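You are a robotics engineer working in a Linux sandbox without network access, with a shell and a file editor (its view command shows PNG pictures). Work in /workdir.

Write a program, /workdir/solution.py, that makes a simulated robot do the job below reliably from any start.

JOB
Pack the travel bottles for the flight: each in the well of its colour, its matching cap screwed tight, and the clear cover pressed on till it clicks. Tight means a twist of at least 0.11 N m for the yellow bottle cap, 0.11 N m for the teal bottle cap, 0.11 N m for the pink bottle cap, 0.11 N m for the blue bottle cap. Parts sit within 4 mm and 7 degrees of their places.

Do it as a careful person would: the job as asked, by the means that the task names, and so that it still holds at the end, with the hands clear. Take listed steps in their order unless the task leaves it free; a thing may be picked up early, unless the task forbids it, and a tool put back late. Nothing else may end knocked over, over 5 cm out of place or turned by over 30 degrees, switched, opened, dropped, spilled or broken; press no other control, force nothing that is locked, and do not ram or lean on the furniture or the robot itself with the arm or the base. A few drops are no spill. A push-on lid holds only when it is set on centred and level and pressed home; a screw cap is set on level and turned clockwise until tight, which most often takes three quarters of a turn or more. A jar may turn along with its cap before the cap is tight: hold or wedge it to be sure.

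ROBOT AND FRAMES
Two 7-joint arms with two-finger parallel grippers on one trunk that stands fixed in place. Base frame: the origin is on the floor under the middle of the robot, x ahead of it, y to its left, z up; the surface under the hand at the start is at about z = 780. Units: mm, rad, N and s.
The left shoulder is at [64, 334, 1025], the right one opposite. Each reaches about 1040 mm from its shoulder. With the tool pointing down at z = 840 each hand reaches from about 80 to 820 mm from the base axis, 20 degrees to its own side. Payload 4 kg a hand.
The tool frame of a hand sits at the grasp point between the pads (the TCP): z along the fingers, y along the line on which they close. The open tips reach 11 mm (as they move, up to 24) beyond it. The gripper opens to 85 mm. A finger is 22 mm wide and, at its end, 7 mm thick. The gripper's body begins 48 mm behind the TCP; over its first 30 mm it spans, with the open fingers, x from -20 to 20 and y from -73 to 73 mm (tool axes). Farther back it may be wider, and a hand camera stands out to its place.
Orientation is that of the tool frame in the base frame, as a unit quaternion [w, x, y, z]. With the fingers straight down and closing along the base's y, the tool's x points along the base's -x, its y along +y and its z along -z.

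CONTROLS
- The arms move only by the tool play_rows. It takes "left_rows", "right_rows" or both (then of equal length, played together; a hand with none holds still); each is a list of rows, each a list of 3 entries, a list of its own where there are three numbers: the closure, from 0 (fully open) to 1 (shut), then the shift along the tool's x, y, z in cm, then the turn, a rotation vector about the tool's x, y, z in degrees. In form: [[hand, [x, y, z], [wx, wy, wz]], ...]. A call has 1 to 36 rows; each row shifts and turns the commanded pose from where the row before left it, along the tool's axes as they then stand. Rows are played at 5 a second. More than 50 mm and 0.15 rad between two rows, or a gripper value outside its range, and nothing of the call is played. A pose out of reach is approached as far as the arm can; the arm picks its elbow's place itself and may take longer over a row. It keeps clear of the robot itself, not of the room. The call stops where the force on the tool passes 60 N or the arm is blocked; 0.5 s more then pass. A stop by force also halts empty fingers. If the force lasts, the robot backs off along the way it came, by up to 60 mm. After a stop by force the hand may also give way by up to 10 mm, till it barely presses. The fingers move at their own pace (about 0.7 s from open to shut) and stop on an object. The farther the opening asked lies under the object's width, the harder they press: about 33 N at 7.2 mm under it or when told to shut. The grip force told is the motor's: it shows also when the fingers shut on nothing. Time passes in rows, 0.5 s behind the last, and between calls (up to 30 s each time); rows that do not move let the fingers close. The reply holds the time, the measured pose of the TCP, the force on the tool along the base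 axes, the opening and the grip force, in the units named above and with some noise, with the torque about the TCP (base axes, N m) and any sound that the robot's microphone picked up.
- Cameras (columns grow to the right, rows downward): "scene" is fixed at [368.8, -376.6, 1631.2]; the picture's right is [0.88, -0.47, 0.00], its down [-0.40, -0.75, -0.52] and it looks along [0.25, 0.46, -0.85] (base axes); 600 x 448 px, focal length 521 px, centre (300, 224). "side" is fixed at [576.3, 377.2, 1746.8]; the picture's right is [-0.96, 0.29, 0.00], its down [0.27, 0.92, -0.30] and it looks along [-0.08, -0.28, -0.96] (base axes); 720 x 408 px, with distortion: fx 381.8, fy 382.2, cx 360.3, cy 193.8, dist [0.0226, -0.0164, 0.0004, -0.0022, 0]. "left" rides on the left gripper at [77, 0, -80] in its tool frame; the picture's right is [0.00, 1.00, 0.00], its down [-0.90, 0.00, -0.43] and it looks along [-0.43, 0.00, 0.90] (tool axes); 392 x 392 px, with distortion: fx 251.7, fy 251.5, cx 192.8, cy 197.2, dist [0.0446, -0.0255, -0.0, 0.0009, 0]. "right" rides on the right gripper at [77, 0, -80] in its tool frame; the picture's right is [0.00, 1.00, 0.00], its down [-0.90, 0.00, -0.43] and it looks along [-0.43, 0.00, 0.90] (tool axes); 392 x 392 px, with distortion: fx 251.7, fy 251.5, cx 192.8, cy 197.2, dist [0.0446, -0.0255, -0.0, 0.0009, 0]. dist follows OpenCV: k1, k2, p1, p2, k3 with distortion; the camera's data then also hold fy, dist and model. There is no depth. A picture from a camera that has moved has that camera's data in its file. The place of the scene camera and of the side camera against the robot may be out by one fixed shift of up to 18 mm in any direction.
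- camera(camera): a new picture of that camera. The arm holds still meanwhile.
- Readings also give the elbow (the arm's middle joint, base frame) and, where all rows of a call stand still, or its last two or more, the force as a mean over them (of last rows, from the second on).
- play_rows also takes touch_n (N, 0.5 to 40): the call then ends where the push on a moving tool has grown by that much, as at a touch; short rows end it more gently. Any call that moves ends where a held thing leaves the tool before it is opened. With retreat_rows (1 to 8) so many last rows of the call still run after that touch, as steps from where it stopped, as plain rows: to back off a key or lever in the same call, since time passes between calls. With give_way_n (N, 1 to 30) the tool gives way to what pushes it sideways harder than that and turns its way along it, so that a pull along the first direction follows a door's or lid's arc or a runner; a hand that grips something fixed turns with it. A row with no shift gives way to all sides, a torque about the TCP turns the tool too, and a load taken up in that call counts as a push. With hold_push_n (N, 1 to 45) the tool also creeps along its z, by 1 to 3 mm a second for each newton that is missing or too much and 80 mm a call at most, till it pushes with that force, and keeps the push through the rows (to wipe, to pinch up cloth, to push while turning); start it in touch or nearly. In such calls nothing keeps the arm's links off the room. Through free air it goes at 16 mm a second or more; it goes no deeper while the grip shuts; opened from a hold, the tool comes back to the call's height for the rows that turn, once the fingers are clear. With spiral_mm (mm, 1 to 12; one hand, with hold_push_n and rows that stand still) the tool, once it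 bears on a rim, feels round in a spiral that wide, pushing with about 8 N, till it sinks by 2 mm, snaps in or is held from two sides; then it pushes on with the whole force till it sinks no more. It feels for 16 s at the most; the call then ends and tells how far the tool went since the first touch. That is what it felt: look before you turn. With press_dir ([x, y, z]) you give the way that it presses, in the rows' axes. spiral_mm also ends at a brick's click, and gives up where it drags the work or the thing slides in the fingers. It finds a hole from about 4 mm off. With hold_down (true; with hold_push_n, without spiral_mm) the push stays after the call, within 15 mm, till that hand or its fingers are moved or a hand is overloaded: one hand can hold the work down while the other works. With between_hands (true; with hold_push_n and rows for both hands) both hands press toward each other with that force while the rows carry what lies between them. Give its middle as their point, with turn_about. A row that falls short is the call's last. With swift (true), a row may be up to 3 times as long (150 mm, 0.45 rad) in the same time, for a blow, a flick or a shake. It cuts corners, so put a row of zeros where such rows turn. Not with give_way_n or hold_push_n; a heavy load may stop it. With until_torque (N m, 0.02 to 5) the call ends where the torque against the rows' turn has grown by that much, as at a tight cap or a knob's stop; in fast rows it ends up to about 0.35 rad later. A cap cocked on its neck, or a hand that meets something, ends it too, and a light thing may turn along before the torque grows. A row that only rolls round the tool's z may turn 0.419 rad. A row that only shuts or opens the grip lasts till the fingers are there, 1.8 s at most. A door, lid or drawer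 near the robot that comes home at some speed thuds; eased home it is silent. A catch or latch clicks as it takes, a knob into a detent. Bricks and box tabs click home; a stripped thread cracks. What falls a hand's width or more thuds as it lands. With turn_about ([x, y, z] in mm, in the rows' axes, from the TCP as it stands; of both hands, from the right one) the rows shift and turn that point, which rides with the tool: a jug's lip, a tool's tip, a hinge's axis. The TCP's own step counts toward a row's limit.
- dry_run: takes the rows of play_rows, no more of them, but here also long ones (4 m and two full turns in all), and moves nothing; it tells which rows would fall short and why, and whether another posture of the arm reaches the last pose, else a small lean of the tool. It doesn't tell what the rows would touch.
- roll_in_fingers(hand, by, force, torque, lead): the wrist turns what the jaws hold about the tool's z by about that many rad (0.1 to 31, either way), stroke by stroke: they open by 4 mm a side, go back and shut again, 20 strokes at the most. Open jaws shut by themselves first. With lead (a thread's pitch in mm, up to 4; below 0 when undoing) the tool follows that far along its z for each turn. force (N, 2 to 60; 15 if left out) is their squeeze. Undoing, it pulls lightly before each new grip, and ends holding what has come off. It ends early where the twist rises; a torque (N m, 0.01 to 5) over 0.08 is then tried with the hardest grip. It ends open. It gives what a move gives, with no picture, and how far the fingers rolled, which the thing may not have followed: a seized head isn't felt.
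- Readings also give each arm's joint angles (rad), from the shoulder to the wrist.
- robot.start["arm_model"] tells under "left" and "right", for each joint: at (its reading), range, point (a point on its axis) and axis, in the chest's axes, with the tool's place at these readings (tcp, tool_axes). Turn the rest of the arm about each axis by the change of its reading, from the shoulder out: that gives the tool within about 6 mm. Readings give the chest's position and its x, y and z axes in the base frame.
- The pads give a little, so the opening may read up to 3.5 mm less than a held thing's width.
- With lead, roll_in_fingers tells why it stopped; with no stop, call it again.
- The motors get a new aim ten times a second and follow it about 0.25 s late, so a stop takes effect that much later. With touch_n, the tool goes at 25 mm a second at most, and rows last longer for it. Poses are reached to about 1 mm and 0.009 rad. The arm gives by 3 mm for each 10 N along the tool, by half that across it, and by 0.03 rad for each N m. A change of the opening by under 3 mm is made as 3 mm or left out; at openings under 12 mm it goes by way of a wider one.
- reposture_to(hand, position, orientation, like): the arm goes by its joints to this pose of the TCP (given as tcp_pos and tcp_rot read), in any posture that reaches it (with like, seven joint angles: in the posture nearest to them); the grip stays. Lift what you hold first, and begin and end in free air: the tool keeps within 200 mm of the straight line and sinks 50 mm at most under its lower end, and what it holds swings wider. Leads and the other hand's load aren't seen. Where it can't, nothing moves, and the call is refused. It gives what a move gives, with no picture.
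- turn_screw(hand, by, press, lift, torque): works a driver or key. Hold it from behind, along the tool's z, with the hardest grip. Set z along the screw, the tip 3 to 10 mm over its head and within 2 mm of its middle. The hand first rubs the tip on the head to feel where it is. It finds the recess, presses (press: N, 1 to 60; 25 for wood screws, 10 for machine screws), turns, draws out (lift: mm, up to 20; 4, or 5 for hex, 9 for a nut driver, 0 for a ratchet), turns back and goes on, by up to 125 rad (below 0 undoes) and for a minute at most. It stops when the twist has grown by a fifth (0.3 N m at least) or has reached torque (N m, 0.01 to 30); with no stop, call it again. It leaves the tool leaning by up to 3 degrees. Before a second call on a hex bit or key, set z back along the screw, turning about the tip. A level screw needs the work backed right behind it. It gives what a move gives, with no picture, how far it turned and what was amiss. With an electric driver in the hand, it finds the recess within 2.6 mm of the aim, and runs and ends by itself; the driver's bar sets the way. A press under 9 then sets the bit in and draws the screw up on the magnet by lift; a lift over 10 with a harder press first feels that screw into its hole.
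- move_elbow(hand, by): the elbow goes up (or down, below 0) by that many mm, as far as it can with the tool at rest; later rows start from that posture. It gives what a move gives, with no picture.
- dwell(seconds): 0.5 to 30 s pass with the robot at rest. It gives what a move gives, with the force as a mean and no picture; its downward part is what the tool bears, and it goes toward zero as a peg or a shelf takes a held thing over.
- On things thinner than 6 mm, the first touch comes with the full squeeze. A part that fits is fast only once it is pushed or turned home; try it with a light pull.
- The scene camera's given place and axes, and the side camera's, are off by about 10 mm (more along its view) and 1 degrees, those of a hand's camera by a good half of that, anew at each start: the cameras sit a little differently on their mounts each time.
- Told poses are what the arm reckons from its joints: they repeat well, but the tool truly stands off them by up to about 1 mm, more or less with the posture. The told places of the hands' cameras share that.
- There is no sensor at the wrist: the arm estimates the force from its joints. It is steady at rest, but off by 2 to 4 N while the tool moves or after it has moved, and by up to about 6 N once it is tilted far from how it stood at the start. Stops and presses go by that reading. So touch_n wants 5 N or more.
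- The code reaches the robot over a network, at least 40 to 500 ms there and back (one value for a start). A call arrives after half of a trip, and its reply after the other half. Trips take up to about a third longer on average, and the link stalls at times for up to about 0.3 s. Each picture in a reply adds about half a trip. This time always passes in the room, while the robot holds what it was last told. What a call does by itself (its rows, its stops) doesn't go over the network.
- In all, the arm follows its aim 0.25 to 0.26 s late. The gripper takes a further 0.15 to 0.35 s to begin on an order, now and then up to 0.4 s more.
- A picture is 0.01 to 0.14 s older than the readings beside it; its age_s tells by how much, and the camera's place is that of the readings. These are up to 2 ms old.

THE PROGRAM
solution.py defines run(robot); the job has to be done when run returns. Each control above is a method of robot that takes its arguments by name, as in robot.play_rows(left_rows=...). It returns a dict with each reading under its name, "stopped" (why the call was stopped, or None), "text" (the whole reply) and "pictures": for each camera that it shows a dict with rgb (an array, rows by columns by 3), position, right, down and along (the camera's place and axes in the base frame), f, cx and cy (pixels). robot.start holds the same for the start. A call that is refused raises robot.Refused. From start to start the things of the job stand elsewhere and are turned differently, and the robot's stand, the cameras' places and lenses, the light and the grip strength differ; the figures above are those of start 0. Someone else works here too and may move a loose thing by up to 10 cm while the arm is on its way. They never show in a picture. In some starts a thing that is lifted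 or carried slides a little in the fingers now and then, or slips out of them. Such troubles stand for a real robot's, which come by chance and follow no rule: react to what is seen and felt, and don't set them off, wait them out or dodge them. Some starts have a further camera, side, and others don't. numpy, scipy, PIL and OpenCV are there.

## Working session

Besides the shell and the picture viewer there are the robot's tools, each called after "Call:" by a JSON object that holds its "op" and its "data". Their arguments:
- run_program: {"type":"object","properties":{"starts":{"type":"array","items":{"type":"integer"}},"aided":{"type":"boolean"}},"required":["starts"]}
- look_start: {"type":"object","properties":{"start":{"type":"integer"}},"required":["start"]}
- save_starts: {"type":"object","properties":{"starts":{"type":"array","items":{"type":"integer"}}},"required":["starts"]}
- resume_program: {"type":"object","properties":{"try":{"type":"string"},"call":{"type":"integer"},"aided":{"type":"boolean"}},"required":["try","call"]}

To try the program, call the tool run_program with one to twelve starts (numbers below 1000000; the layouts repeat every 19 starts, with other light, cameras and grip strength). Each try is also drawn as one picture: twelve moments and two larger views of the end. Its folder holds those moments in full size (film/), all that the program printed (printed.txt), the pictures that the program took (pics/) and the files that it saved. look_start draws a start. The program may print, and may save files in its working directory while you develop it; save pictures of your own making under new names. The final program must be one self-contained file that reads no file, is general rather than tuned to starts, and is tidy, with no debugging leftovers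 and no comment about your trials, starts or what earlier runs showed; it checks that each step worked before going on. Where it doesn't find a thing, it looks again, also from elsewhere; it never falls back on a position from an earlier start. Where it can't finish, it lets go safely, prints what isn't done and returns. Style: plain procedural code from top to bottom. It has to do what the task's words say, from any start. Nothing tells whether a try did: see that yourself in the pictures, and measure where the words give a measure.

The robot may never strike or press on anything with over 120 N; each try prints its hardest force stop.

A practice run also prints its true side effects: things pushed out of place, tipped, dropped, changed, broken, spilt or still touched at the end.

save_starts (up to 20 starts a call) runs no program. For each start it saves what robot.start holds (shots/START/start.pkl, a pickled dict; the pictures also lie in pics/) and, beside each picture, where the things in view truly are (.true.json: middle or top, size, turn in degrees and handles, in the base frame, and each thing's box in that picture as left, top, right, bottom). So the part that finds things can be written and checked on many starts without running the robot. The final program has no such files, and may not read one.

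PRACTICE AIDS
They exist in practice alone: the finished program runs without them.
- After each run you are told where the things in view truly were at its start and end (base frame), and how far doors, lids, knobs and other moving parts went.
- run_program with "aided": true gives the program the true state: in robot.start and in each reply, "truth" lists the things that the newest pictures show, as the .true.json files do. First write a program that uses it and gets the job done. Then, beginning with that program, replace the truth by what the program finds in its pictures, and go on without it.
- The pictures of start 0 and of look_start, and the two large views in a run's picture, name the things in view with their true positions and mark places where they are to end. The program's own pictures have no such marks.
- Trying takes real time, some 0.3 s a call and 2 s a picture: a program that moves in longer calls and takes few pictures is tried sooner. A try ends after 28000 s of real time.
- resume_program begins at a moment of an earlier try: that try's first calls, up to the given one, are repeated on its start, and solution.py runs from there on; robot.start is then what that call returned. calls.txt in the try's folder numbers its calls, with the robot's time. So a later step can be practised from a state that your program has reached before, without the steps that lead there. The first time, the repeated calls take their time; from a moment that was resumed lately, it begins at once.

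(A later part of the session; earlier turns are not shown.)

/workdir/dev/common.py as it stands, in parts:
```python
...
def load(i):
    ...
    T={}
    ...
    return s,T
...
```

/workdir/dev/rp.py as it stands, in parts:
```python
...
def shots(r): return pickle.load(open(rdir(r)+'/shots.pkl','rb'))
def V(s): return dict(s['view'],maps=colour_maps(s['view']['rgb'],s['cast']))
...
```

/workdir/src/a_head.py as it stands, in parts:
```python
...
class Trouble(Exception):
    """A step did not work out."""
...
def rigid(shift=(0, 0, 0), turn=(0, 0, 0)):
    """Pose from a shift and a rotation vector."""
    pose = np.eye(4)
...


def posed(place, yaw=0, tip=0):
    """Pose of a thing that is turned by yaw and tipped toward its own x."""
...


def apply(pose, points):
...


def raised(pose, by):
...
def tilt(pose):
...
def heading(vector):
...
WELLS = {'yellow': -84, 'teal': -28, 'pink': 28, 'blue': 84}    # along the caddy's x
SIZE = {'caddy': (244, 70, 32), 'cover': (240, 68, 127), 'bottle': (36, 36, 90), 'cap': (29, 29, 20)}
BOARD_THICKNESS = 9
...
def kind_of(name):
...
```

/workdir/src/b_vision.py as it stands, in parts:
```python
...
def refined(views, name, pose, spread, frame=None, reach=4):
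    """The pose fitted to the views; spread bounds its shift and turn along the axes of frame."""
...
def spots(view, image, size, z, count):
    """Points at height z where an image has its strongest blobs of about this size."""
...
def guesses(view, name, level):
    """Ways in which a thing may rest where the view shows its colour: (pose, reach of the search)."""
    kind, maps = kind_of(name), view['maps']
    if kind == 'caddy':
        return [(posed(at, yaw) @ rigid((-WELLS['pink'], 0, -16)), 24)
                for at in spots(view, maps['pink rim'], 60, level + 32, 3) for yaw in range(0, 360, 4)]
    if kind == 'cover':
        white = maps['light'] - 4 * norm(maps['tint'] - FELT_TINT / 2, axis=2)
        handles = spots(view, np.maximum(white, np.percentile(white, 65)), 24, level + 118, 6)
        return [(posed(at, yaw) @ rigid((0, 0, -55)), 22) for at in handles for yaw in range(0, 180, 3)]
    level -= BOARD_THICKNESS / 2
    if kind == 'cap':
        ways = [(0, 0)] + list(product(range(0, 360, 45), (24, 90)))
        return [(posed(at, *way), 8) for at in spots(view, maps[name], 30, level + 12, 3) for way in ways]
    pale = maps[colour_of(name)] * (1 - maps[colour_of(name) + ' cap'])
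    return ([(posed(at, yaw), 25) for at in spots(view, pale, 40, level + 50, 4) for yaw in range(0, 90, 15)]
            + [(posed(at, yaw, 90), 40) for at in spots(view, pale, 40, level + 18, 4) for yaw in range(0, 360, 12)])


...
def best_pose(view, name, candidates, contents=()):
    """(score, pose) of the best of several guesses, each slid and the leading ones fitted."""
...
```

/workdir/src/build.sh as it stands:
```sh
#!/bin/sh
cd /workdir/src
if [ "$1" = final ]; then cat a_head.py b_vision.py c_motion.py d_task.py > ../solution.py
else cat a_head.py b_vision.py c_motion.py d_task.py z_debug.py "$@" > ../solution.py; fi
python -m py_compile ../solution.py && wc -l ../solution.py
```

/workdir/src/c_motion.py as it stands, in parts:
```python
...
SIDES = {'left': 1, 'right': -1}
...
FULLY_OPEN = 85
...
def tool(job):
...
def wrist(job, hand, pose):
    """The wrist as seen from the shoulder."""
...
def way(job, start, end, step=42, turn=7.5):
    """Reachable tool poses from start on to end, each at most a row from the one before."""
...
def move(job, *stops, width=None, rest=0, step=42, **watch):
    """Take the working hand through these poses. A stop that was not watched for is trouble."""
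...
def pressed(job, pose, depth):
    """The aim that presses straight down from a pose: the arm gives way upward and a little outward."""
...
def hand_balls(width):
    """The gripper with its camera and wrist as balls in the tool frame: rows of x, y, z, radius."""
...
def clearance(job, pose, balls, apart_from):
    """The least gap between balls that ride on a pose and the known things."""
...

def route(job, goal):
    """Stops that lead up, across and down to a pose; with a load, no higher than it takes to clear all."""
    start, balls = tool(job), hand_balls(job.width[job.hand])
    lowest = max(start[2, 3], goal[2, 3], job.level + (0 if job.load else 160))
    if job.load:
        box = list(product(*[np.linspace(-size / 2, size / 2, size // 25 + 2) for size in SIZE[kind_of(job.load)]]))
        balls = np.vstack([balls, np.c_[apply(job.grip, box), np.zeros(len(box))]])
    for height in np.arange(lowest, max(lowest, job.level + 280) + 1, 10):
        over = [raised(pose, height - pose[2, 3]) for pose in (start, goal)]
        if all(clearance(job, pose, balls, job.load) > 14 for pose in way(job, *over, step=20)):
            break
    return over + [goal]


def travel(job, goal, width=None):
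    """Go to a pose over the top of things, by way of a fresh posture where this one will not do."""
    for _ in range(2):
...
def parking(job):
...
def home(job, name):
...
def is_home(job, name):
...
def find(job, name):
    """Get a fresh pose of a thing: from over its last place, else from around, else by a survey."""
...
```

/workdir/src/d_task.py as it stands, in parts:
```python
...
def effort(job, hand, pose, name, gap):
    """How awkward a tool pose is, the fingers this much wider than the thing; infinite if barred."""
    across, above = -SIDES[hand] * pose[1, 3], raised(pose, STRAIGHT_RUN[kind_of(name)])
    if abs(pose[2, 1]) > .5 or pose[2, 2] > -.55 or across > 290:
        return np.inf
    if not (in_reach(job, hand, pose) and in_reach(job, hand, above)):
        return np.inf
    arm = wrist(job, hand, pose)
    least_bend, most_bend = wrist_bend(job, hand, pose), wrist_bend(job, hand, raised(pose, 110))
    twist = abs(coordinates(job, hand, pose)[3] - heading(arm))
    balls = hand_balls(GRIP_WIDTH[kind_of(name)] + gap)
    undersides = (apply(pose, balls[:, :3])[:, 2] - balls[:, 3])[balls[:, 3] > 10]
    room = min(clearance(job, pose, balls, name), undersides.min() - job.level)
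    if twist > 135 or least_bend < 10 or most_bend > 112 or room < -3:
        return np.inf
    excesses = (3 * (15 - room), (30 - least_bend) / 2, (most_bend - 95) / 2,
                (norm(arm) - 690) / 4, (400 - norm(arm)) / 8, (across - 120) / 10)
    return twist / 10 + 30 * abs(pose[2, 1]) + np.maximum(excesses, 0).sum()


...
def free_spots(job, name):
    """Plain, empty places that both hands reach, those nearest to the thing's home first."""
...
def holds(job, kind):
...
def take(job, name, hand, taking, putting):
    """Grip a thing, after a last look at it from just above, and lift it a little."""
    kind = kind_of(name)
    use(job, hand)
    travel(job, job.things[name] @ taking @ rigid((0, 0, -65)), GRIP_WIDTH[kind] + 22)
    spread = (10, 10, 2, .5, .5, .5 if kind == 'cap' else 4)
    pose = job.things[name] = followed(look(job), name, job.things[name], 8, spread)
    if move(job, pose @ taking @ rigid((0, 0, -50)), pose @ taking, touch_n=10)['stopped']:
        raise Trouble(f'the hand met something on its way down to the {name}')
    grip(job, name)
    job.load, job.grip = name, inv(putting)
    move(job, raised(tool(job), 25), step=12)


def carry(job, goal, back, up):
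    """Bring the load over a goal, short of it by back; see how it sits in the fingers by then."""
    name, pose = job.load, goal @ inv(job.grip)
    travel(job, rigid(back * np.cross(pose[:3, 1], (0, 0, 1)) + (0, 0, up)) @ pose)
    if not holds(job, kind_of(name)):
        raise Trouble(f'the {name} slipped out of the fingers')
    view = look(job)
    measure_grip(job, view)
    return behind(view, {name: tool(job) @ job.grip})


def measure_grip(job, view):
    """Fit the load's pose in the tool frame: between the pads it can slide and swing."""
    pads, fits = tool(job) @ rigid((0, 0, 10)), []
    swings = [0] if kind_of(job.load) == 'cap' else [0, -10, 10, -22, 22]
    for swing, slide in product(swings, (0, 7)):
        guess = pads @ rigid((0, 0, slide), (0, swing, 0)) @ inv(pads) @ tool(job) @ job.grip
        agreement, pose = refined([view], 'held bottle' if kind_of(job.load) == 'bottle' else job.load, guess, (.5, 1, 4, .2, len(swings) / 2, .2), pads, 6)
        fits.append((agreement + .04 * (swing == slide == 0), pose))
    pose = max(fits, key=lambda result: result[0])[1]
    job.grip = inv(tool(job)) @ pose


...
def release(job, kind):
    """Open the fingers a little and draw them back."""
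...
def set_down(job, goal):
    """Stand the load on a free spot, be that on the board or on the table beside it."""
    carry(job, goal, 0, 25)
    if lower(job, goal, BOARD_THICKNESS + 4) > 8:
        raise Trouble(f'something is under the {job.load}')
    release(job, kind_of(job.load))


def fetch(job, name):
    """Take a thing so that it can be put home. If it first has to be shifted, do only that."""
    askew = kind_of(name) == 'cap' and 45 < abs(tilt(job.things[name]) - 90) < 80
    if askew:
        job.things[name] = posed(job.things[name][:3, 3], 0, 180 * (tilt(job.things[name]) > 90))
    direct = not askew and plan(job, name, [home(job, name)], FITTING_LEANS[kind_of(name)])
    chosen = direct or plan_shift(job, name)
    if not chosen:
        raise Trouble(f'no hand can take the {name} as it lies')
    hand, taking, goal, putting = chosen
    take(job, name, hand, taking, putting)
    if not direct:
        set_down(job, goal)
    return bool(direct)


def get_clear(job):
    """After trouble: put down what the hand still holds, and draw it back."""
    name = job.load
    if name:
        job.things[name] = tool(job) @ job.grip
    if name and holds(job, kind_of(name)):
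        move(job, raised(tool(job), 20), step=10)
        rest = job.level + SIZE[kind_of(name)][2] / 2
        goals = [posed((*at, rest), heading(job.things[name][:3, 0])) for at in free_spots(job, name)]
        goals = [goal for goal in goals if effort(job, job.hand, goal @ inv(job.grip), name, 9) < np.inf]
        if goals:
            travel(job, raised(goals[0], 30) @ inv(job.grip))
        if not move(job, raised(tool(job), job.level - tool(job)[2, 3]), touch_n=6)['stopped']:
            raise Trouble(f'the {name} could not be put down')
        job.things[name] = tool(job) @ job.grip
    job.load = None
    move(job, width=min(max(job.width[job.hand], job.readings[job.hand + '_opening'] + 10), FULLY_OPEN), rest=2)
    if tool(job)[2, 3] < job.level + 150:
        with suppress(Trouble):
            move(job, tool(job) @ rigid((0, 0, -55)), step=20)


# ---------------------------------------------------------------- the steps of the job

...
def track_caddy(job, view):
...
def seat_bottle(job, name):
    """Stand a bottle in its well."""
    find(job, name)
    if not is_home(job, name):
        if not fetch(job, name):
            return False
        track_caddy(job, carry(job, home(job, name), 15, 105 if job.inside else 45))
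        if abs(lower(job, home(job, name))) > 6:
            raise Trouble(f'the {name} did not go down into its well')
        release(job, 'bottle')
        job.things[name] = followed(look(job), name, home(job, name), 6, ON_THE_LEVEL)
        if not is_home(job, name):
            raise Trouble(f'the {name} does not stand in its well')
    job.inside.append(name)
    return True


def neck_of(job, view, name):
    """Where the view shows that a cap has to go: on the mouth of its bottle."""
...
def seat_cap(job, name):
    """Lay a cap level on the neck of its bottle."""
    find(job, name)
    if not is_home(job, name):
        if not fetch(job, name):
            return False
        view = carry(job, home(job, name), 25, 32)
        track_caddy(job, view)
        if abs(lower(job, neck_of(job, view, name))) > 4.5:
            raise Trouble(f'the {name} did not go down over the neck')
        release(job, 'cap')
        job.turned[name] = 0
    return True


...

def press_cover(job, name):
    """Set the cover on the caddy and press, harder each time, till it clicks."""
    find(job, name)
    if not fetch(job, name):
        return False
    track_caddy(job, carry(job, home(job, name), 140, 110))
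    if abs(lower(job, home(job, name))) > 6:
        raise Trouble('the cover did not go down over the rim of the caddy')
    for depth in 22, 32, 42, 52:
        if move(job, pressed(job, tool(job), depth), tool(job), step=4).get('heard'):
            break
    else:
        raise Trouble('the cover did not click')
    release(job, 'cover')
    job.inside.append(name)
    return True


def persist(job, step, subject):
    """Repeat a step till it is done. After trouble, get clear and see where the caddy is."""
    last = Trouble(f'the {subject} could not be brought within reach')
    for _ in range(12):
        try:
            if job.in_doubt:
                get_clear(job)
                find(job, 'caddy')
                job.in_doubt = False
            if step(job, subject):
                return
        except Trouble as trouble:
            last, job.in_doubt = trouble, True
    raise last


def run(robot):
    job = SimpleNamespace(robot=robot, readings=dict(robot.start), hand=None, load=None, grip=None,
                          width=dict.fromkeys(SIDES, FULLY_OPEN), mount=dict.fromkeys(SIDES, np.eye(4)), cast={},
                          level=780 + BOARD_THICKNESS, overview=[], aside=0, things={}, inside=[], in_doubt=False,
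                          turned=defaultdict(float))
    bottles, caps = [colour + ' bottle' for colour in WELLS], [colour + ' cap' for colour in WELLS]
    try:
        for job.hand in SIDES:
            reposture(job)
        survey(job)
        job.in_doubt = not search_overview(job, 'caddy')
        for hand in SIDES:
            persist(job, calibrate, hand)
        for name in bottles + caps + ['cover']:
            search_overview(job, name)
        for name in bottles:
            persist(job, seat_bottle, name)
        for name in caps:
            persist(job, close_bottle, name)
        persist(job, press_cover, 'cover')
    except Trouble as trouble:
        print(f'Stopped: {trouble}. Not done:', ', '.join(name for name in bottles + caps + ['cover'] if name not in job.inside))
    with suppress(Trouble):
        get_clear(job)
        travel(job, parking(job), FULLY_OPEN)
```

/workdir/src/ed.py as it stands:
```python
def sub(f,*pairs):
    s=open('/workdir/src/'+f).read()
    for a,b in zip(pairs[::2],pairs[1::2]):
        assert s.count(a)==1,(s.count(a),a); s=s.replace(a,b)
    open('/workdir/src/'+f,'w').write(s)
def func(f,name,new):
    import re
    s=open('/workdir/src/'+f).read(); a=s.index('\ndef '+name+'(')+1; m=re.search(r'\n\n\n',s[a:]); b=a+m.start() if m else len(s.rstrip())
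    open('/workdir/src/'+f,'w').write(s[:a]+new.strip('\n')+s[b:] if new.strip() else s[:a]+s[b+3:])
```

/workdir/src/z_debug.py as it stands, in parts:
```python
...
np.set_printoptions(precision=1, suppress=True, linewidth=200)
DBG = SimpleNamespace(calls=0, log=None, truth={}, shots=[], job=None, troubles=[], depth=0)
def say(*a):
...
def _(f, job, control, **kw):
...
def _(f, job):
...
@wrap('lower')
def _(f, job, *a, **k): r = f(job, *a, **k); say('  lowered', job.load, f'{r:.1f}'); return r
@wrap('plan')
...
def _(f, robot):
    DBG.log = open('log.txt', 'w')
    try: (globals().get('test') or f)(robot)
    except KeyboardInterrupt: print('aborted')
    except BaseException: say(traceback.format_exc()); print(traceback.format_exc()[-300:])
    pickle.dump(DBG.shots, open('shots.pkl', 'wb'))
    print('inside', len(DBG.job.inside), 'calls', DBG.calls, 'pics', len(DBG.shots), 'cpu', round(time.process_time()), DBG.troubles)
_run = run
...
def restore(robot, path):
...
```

```bash
cd /workdir/src; python - <<'E'
from ed import *
sub('b_vision.py',"""        handles = spots(view, np.maximum(white, np.percentile(white, 65)), 24, level + 118, 6)
        return [(posed(at, yaw) @ rigid((0, 0, -55)), 22) for at in handles for yaw in range(0, 180, 3)]
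""","""        white = np.maximum(white, np.percentile(white, 65))
        return [(posed(handle, yaw) @ rigid(turn=(roll, 0, 0)) @ rigid((0, 0, -55)), 22)
                for roll, height, turn in ((0, 118, 180), (90, 34, 360))
                for handle in spots(view, white, 24, level + height, 6) for yaw in range(0, turn, 3)]
""")
func('c_motion.py','route','''
def route(job, goal):
    """Stops that lead up, across and down to a pose. A load stays low, going around things if it can."""
    start, balls = tool(job), hand_balls(job.width[job.hand])
    lowest = max(start[2, 3], goal[2, 3], job.level + (0 if job.load else 160))
    if job.load:
        box = list(product(*[np.linspace(-size / 2, size / 2, size // 25 + 2) for size in SIZE[kind_of(job.load)]]))
        balls = np.vstack([balls, np.c_[apply(job.grip, box), np.zeros(len(box))]])
    corner = rigid((0, start[1, 3] - goal[1, 3], 0)) @ goal
    for height, detour in product(np.arange(lowest, max(lowest, job.level + 280) + 1, 10), ([], [corner])):
        over = [raised(pose, height - pose[2, 3]) for pose in [start, *detour, goal]]
        poses = (pose for leg in zip(over, over[1:]) for pose in way(job, *leg, step=20))
        if all(clearance(job, pose, balls, job.load) > 14 for pose in poses):
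            break
    return over + [goal]
''')
sub('d_task.py',"""    if twist > 135 or least_bend < 10 or most_bend > 112 or room < -3:
        return np.inf
""","""    from_other_arm = norm(wrist(job, next(other for other in SIDES if other != hand), pose)[:2])
    if twist > 135 or least_bend < 10 or most_bend > 112 or room < -3 or from_other_arm < 320:
        return np.inf
    failures = sum(used == hand and norm((pose - tried) * (50, 50, 50, 1)) < 25 for used, tried in job.tried)
""","return twist / 10 + 30 * abs(pose[2, 1]) + np","return twist / 10 + 30 * abs(pose[2, 1]) + 20 * failures + np",
'''just above, and lift it a little."""''','''just above."""''',
"""    job.load, job.grip = name, inv(putting)
    move(job, raised(tool(job), 25), step=12)
""","""    job.load, job.grip = name, inv(putting)
""",
"""    name, pose = job.load, goal @ inv(job.grip)
    travel(""","""    name, pose = job.load, goal @ inv(job.grip)
    move(job, raised(tool(job), 25), step=12)
    travel(""",
"""    hand, taking, goal, putting = chosen
""","""    hand, taking, goal, putting = chosen
    job.tried += [(hand, job.things[name] @ taking), (hand, goal @ putting)]
""",
"""    if lower(job, goal, BOARD_THICKNESS + 4) > 8:
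        raise Trouble(f'something is under the {job.load}')
""","""    lower(job, goal, BOARD_THICKNESS + 6)
""",
"""        if abs(lower(job, home(job, name))) > 6:
            raise Trouble(f'the {name} did not go down into its well')
""","""        lower(job, home(job, name))
""",
"""        if abs(lower(job, neck_of(job, view, name))) > 4.5:
            raise Trouble(f'the {name} did not go down over the neck')
""","""        lower(job, neck_of(job, view, name))
""",
"""    last = Trouble(f'the {subject} could not be brought within reach')
""","""    last, job.tried = Trouble(f'the {subject} could not be brought within reach'), []
""","turned=defaultdict(float))","turned=defaultdict(float), tried=[])")
func('d_task.py','measure_grip','''
def measure_grip(job, view):
    """Fit the load's pose in the tool frame: it may have slid down between the pads."""
    pads = posed(tool(job)[:3, 3], heading(tool(job)[:3, 0]))
    name = 'held bottle' if kind_of(job.load) == 'bottle' else job.load
    fits = [refined([view], name, raised(tool(job) @ job.grip, -slide), (.5, 1, 4, .1, .1, .2), pads, 5)
            for slide in (0, 5)]
    job.grip = inv(tool(job)) @ max(fits, key=lambda result: result[0])[1]
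''')
func('d_task.py','lower','''
def lower(job, goal, below=6):
    """Lower the load till it rests at the goal or this far below. Where it catches, feel to the sides."""
    pose = goal @ inv(job.grip)
    move(job, *route(job, pose)[:-1], rest=1)
    for attempt, (x, y) in enumerate([(0, 0), (-2, 0), (2, 0), (0, 2), (0, -2), (0, 0)]):
        if attempt:
            move(job, raised(tool(job), 6), rigid((x, y, tool(job)[2, 3] + 6 - pose[2, 3])) @ pose, rest=1)
        if not move(job, rigid((x, y, -below - 4)) @ pose, touch_n=6)['stopped']:
            raise Trouble(f'the {job.load} found nothing to rest on')
        job.things[job.load] = tool(job) @ job.grip
        if tool(job)[2, 3] < pose[2, 3] + 6:
            return
    raise Trouble(f'the {job.load} does not go down to its place')
''')
func('d_task.py','get_clear','''
def get_clear(job):
    """After trouble: put down what the hand still holds, and draw it back."""
    name = job.load
    if name:
        job.things[name] = tool(job) @ job.grip
    if name and holds(job, kind_of(name)):
        move(job, raised(tool(job), 20), step=10)
    if name and holds(job, kind_of(name)):
        rest = job.level + SIZE[kind_of(name)][2] / 2
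        goals = [posed((*at, rest), heading(job.things[name][:3, 0])) for at in free_spots(job, name)]
        goals = [goal for goal in goals if effort(job, job.hand, goal @ inv(job.grip), name, 9) < np.inf]
        if goals:
            travel(job, raised(goals[0], 30) @ inv(job.grip))
        if not move(job, raised(tool(job), job.level - tool(job)[2, 3]), touch_n=6)['stopped']:
            raise Trouble(f'the {name} could not be put down')
        job.things[name] = tool(job) @ job.grip
    job.load = None
    move(job, width=min(max(job.width[job.hand], job.readings[job.hand + '_opening'] + 10), FULLY_OPEN), rest=2)
    if tool(job)[2, 3] < job.level + 150:
        with suppress(Trouble):
            move(job, tool(job) @ rigid((0, 0, -55)), step=20)
''')
func('d_task.py','press_cover','''
def press_cover(job, name):
    """Set the cover on the caddy and press, harder each time, till it clicks."""
    find(job, name)
    lies_on = is_home(job, name)
    if not fetch(job, name):
        return False
    if not lies_on:
        track_caddy(job, carry(job, home(job, name), 125, 16))
        job.readings['heard'] = ''
        lower(job, home(job, name))
    job.load = None
    for depth in 22, 32, 42, 52:
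        move(job, pressed(job, tool(job), depth), tool(job), step=4)
        if 'snap' in job.readings['heard']:
            release(job, 'cover')
            job.inside.append(name)
            return True
    raise Trouble('the cover did not click')
''')
sub('d_task.py',"readings=dict(robot.start)","readings=dict(robot.start, heard='')")
sub('z_debug.py',"""def _(f, job, *a, **k): r = f(job, *a, **k); say('  lowered', job.load, f'{r:.1f}'); return r""","""def _(f, job, goal, *a, **k):
    c = DBG.calls; f(job, goal, *a, **k); say('  lowered', job.load, (tool(job) @ job.grip - goal)[:3, 3], 'FELT' * (DBG.calls - c > 2))
    if DBG.calls - c > 2: DBG.felt.append(f'{c}{job.load[-6:]}')""","troubles=[], depth=0","troubles=[], felt=[], depth=0","round(time.process_time()), DBG.troubles)","round(time.process_time()), DBG.troubles, DBG.felt)")
E
./build.sh; cd ../dev; cat > c1.py <<'E'
from rp import *
S=shots('20_37')
for s in S[75:82]:
    v=V(s); t=time.time(); sc,p=best_pose(v,'cover',guesses(v,'cover',s['level'])); print(s['call'],round(sc,2),p is not None and (p[:3,3],tilt(p),heading(p[:3,0])),round(time.time()-t,1))
E
python c1.py
```

```text
1146 ../solution.py
486 0.76 (array([685. , 170. , 827.5]), np.float64(90.23171794674023), np.float64(-94.69647422582756)) 2.3
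489 0.73 (array([683.2, 167.3, 830.3]), np.float64(91.07567245454395), np.float64(-94.68752804231781)) 2.2
492 0.7 (array([684.7, 169.2, 827.2]), np.float64(90.18743281888061), np.float64(-94.71972649746476)) 2.2
495 0.29 (array([768.2, -14.4, 823.5]), np.float64(90.57534535592336), np.float64(-91.3074842314201)) 2.4
498 0.73 (array([685.5, 169.7, 827.6]), np.float64(90.02291838050337), np.float64(-94.61752891934782)) 2.2
501 0.71 (array([684.9, 169.5, 826.8]), np.float64(90.20780464561092), np.float64(-94.69482236768317)) 2.0
504 0.31 (array([684.8, 170.3, 826.6]), np.float64(90.50441574077742), np.float64(-94.45968025712565)) 1.7
```

```bash
cd /workdir/src; ls ../runs/020_start37/*.pkl | xargs -n1 basename | tr '\n' ' '; cat > resume.sh <<'E'
#!/bin/bash
# resume.sh RUN_START CALL [only-one-step]
d=$(printf "/workdir/runs/%03d_start%s" ${1%_*} ${1#*_})
cat > /workdir/src/t_resume.py <<F
def test(robot):
    job = restore(robot, '$d/state$2.pkl'); job.readings.setdefault('heard', '')
    steps = [(seat_bottle, c + ' bottle') for c in WELLS] + [(close_bottle, c + ' cap') for c in WELLS] + [(press_cover, 'cover')]
    for step, name in [s for s in steps if s[1] not in job.inside][:${3:-9}]: persist(job, step, name)
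    get_clear(job); travel(job, parking(job), FULLY_OPEN)
F
/workdir/src/build.sh t_resume.py
E
chmod +x resume.sh; ./resume.sh 20_37 481
```

```text
shots.pkl state105.pkl state123.pkl state141.pkl state160.pkl state179.pkl state197.pkl state249.pkl state30.pkl state307.pkl state364.pkl state394.pkl state459.pkl state48.pkl state481.pkl state528.pkl state575.pkl state622.pkl state675.pkl state68.pkl state86.pkl 1151 ../solution.py
```

Call:
{"op": "resume_program", "data": {"try": "020_start37", "call": 481, "aided": true}}

```text
start 37: the program ran to its end; ended at 1093 s after 30 calls; force stops 1, the hardest at 60 N; side effects: none; picture: runs/022_start37/film.png
truly, at the start (base frame, mm): bottle caddy middle [695.0, -110.0, 805.0], turned -90.0 degrees; yellow travel bottle middle [755.0, -410.0, 834.0], turned -90.0 degrees; teal travel bottle middle [645.0, -320.0, 834.0], turned -90.0 degrees; pink travel bottle middle [488.0, -422.0, 798.0], turned -61.0 degrees; blue travel bottle middle [755.0, -320.0, 834.0], turned -90.0 degrees; yellow bottle cap middle [549.0, 36.0, 795.0], turned -80.0 degrees; teal bottle cap middle [625.0, 220.0, 799.0], turned -90.0 degrees; pink bottle cap middle [685.0, 150.0, 799.0], turned -90.0 degrees; blue bottle cap middle [580.0, 294.0, 799.0], turned 59.0 degrees; clear caddy cover middle [795.0, 170.0, 852.0], turned -90.0 degrees
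truly, at the end (base frame, mm): bottle caddy middle [698.0, -107.0, 805.0], turned -91.0 degrees; yellow travel bottle middle [700.0, -23.0, 842.0], turned -96.0 degrees; teal travel bottle middle [698.0, -79.0, 842.0], turned -6.0 degrees; pink travel bottle middle [697.0, -135.0, 842.0], turned 174.0 degrees; blue travel bottle middle [696.0, -191.0, 842.0], turned -6.0 degrees; yellow bottle cap middle [700.0, -23.0, 880.0], turned -109.0 degrees; teal bottle cap middle [698.0, -79.0, 880.0], turned -51.0 degrees; pink bottle cap middle [697.0, -135.0, 880.0], turned -138.0 degrees; blue bottle cap middle [696.0, -191.0, 880.0], turned -21.0 degrees; clear caddy cover middle [698.0, -107.0, 861.0], turned 89.0 degrees; left hasp middle [544.0, -840.0, 873.0], turned to 100.0 degrees (shut 0.0, open 100.0)
truly, parts that move: left hasp turns from 0 (shut) to 100 (open) degrees: 100 at the start, 100 to 100 on the way, 100 at the end; iron heat dial turns from 0 (shut) to 270 (open) degrees: 0 at the start, 0 to 0 on the way, 0 at the end
inside 9 calls 511 pics 4 cpu 8 [] []
```

```bash
cd /workdir/dev; python - <<'E'
from rp import *
import collections
C=collections.Counter(); O=[]
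for d in sorted(glob.glob('/workdir/runs/0[12][0789]_*')):
    if not os.path.exists(d+'/shots.pkl'): continue
    S=pickle.load(open(d+'/shots.pkl','rb'))
    if not S: continue
    t=S[-1]['truth']
    for c in WELLS:
        if c+' cap' in S[-1]['inside']:
            C[(t[c+' bottle']['yaw']-t['caddy']['yaw']+45)%90-45]+=1
            O.append(norm(apply(posed(t['caddy']['centre'],t['caddy']['yaw']),(WELLS[c],0,37))-t[c+' bottle']['centre']))
print(C,max(O))
E
cd ../src; ./build.sh
```

```text
Counter({-4.0: 17, -3.0: 10, -2.0: 7, -5.0: 4, -1.0: 2, 0.0: 1}) 1.6079059831240334
1146 ../solution.py
```

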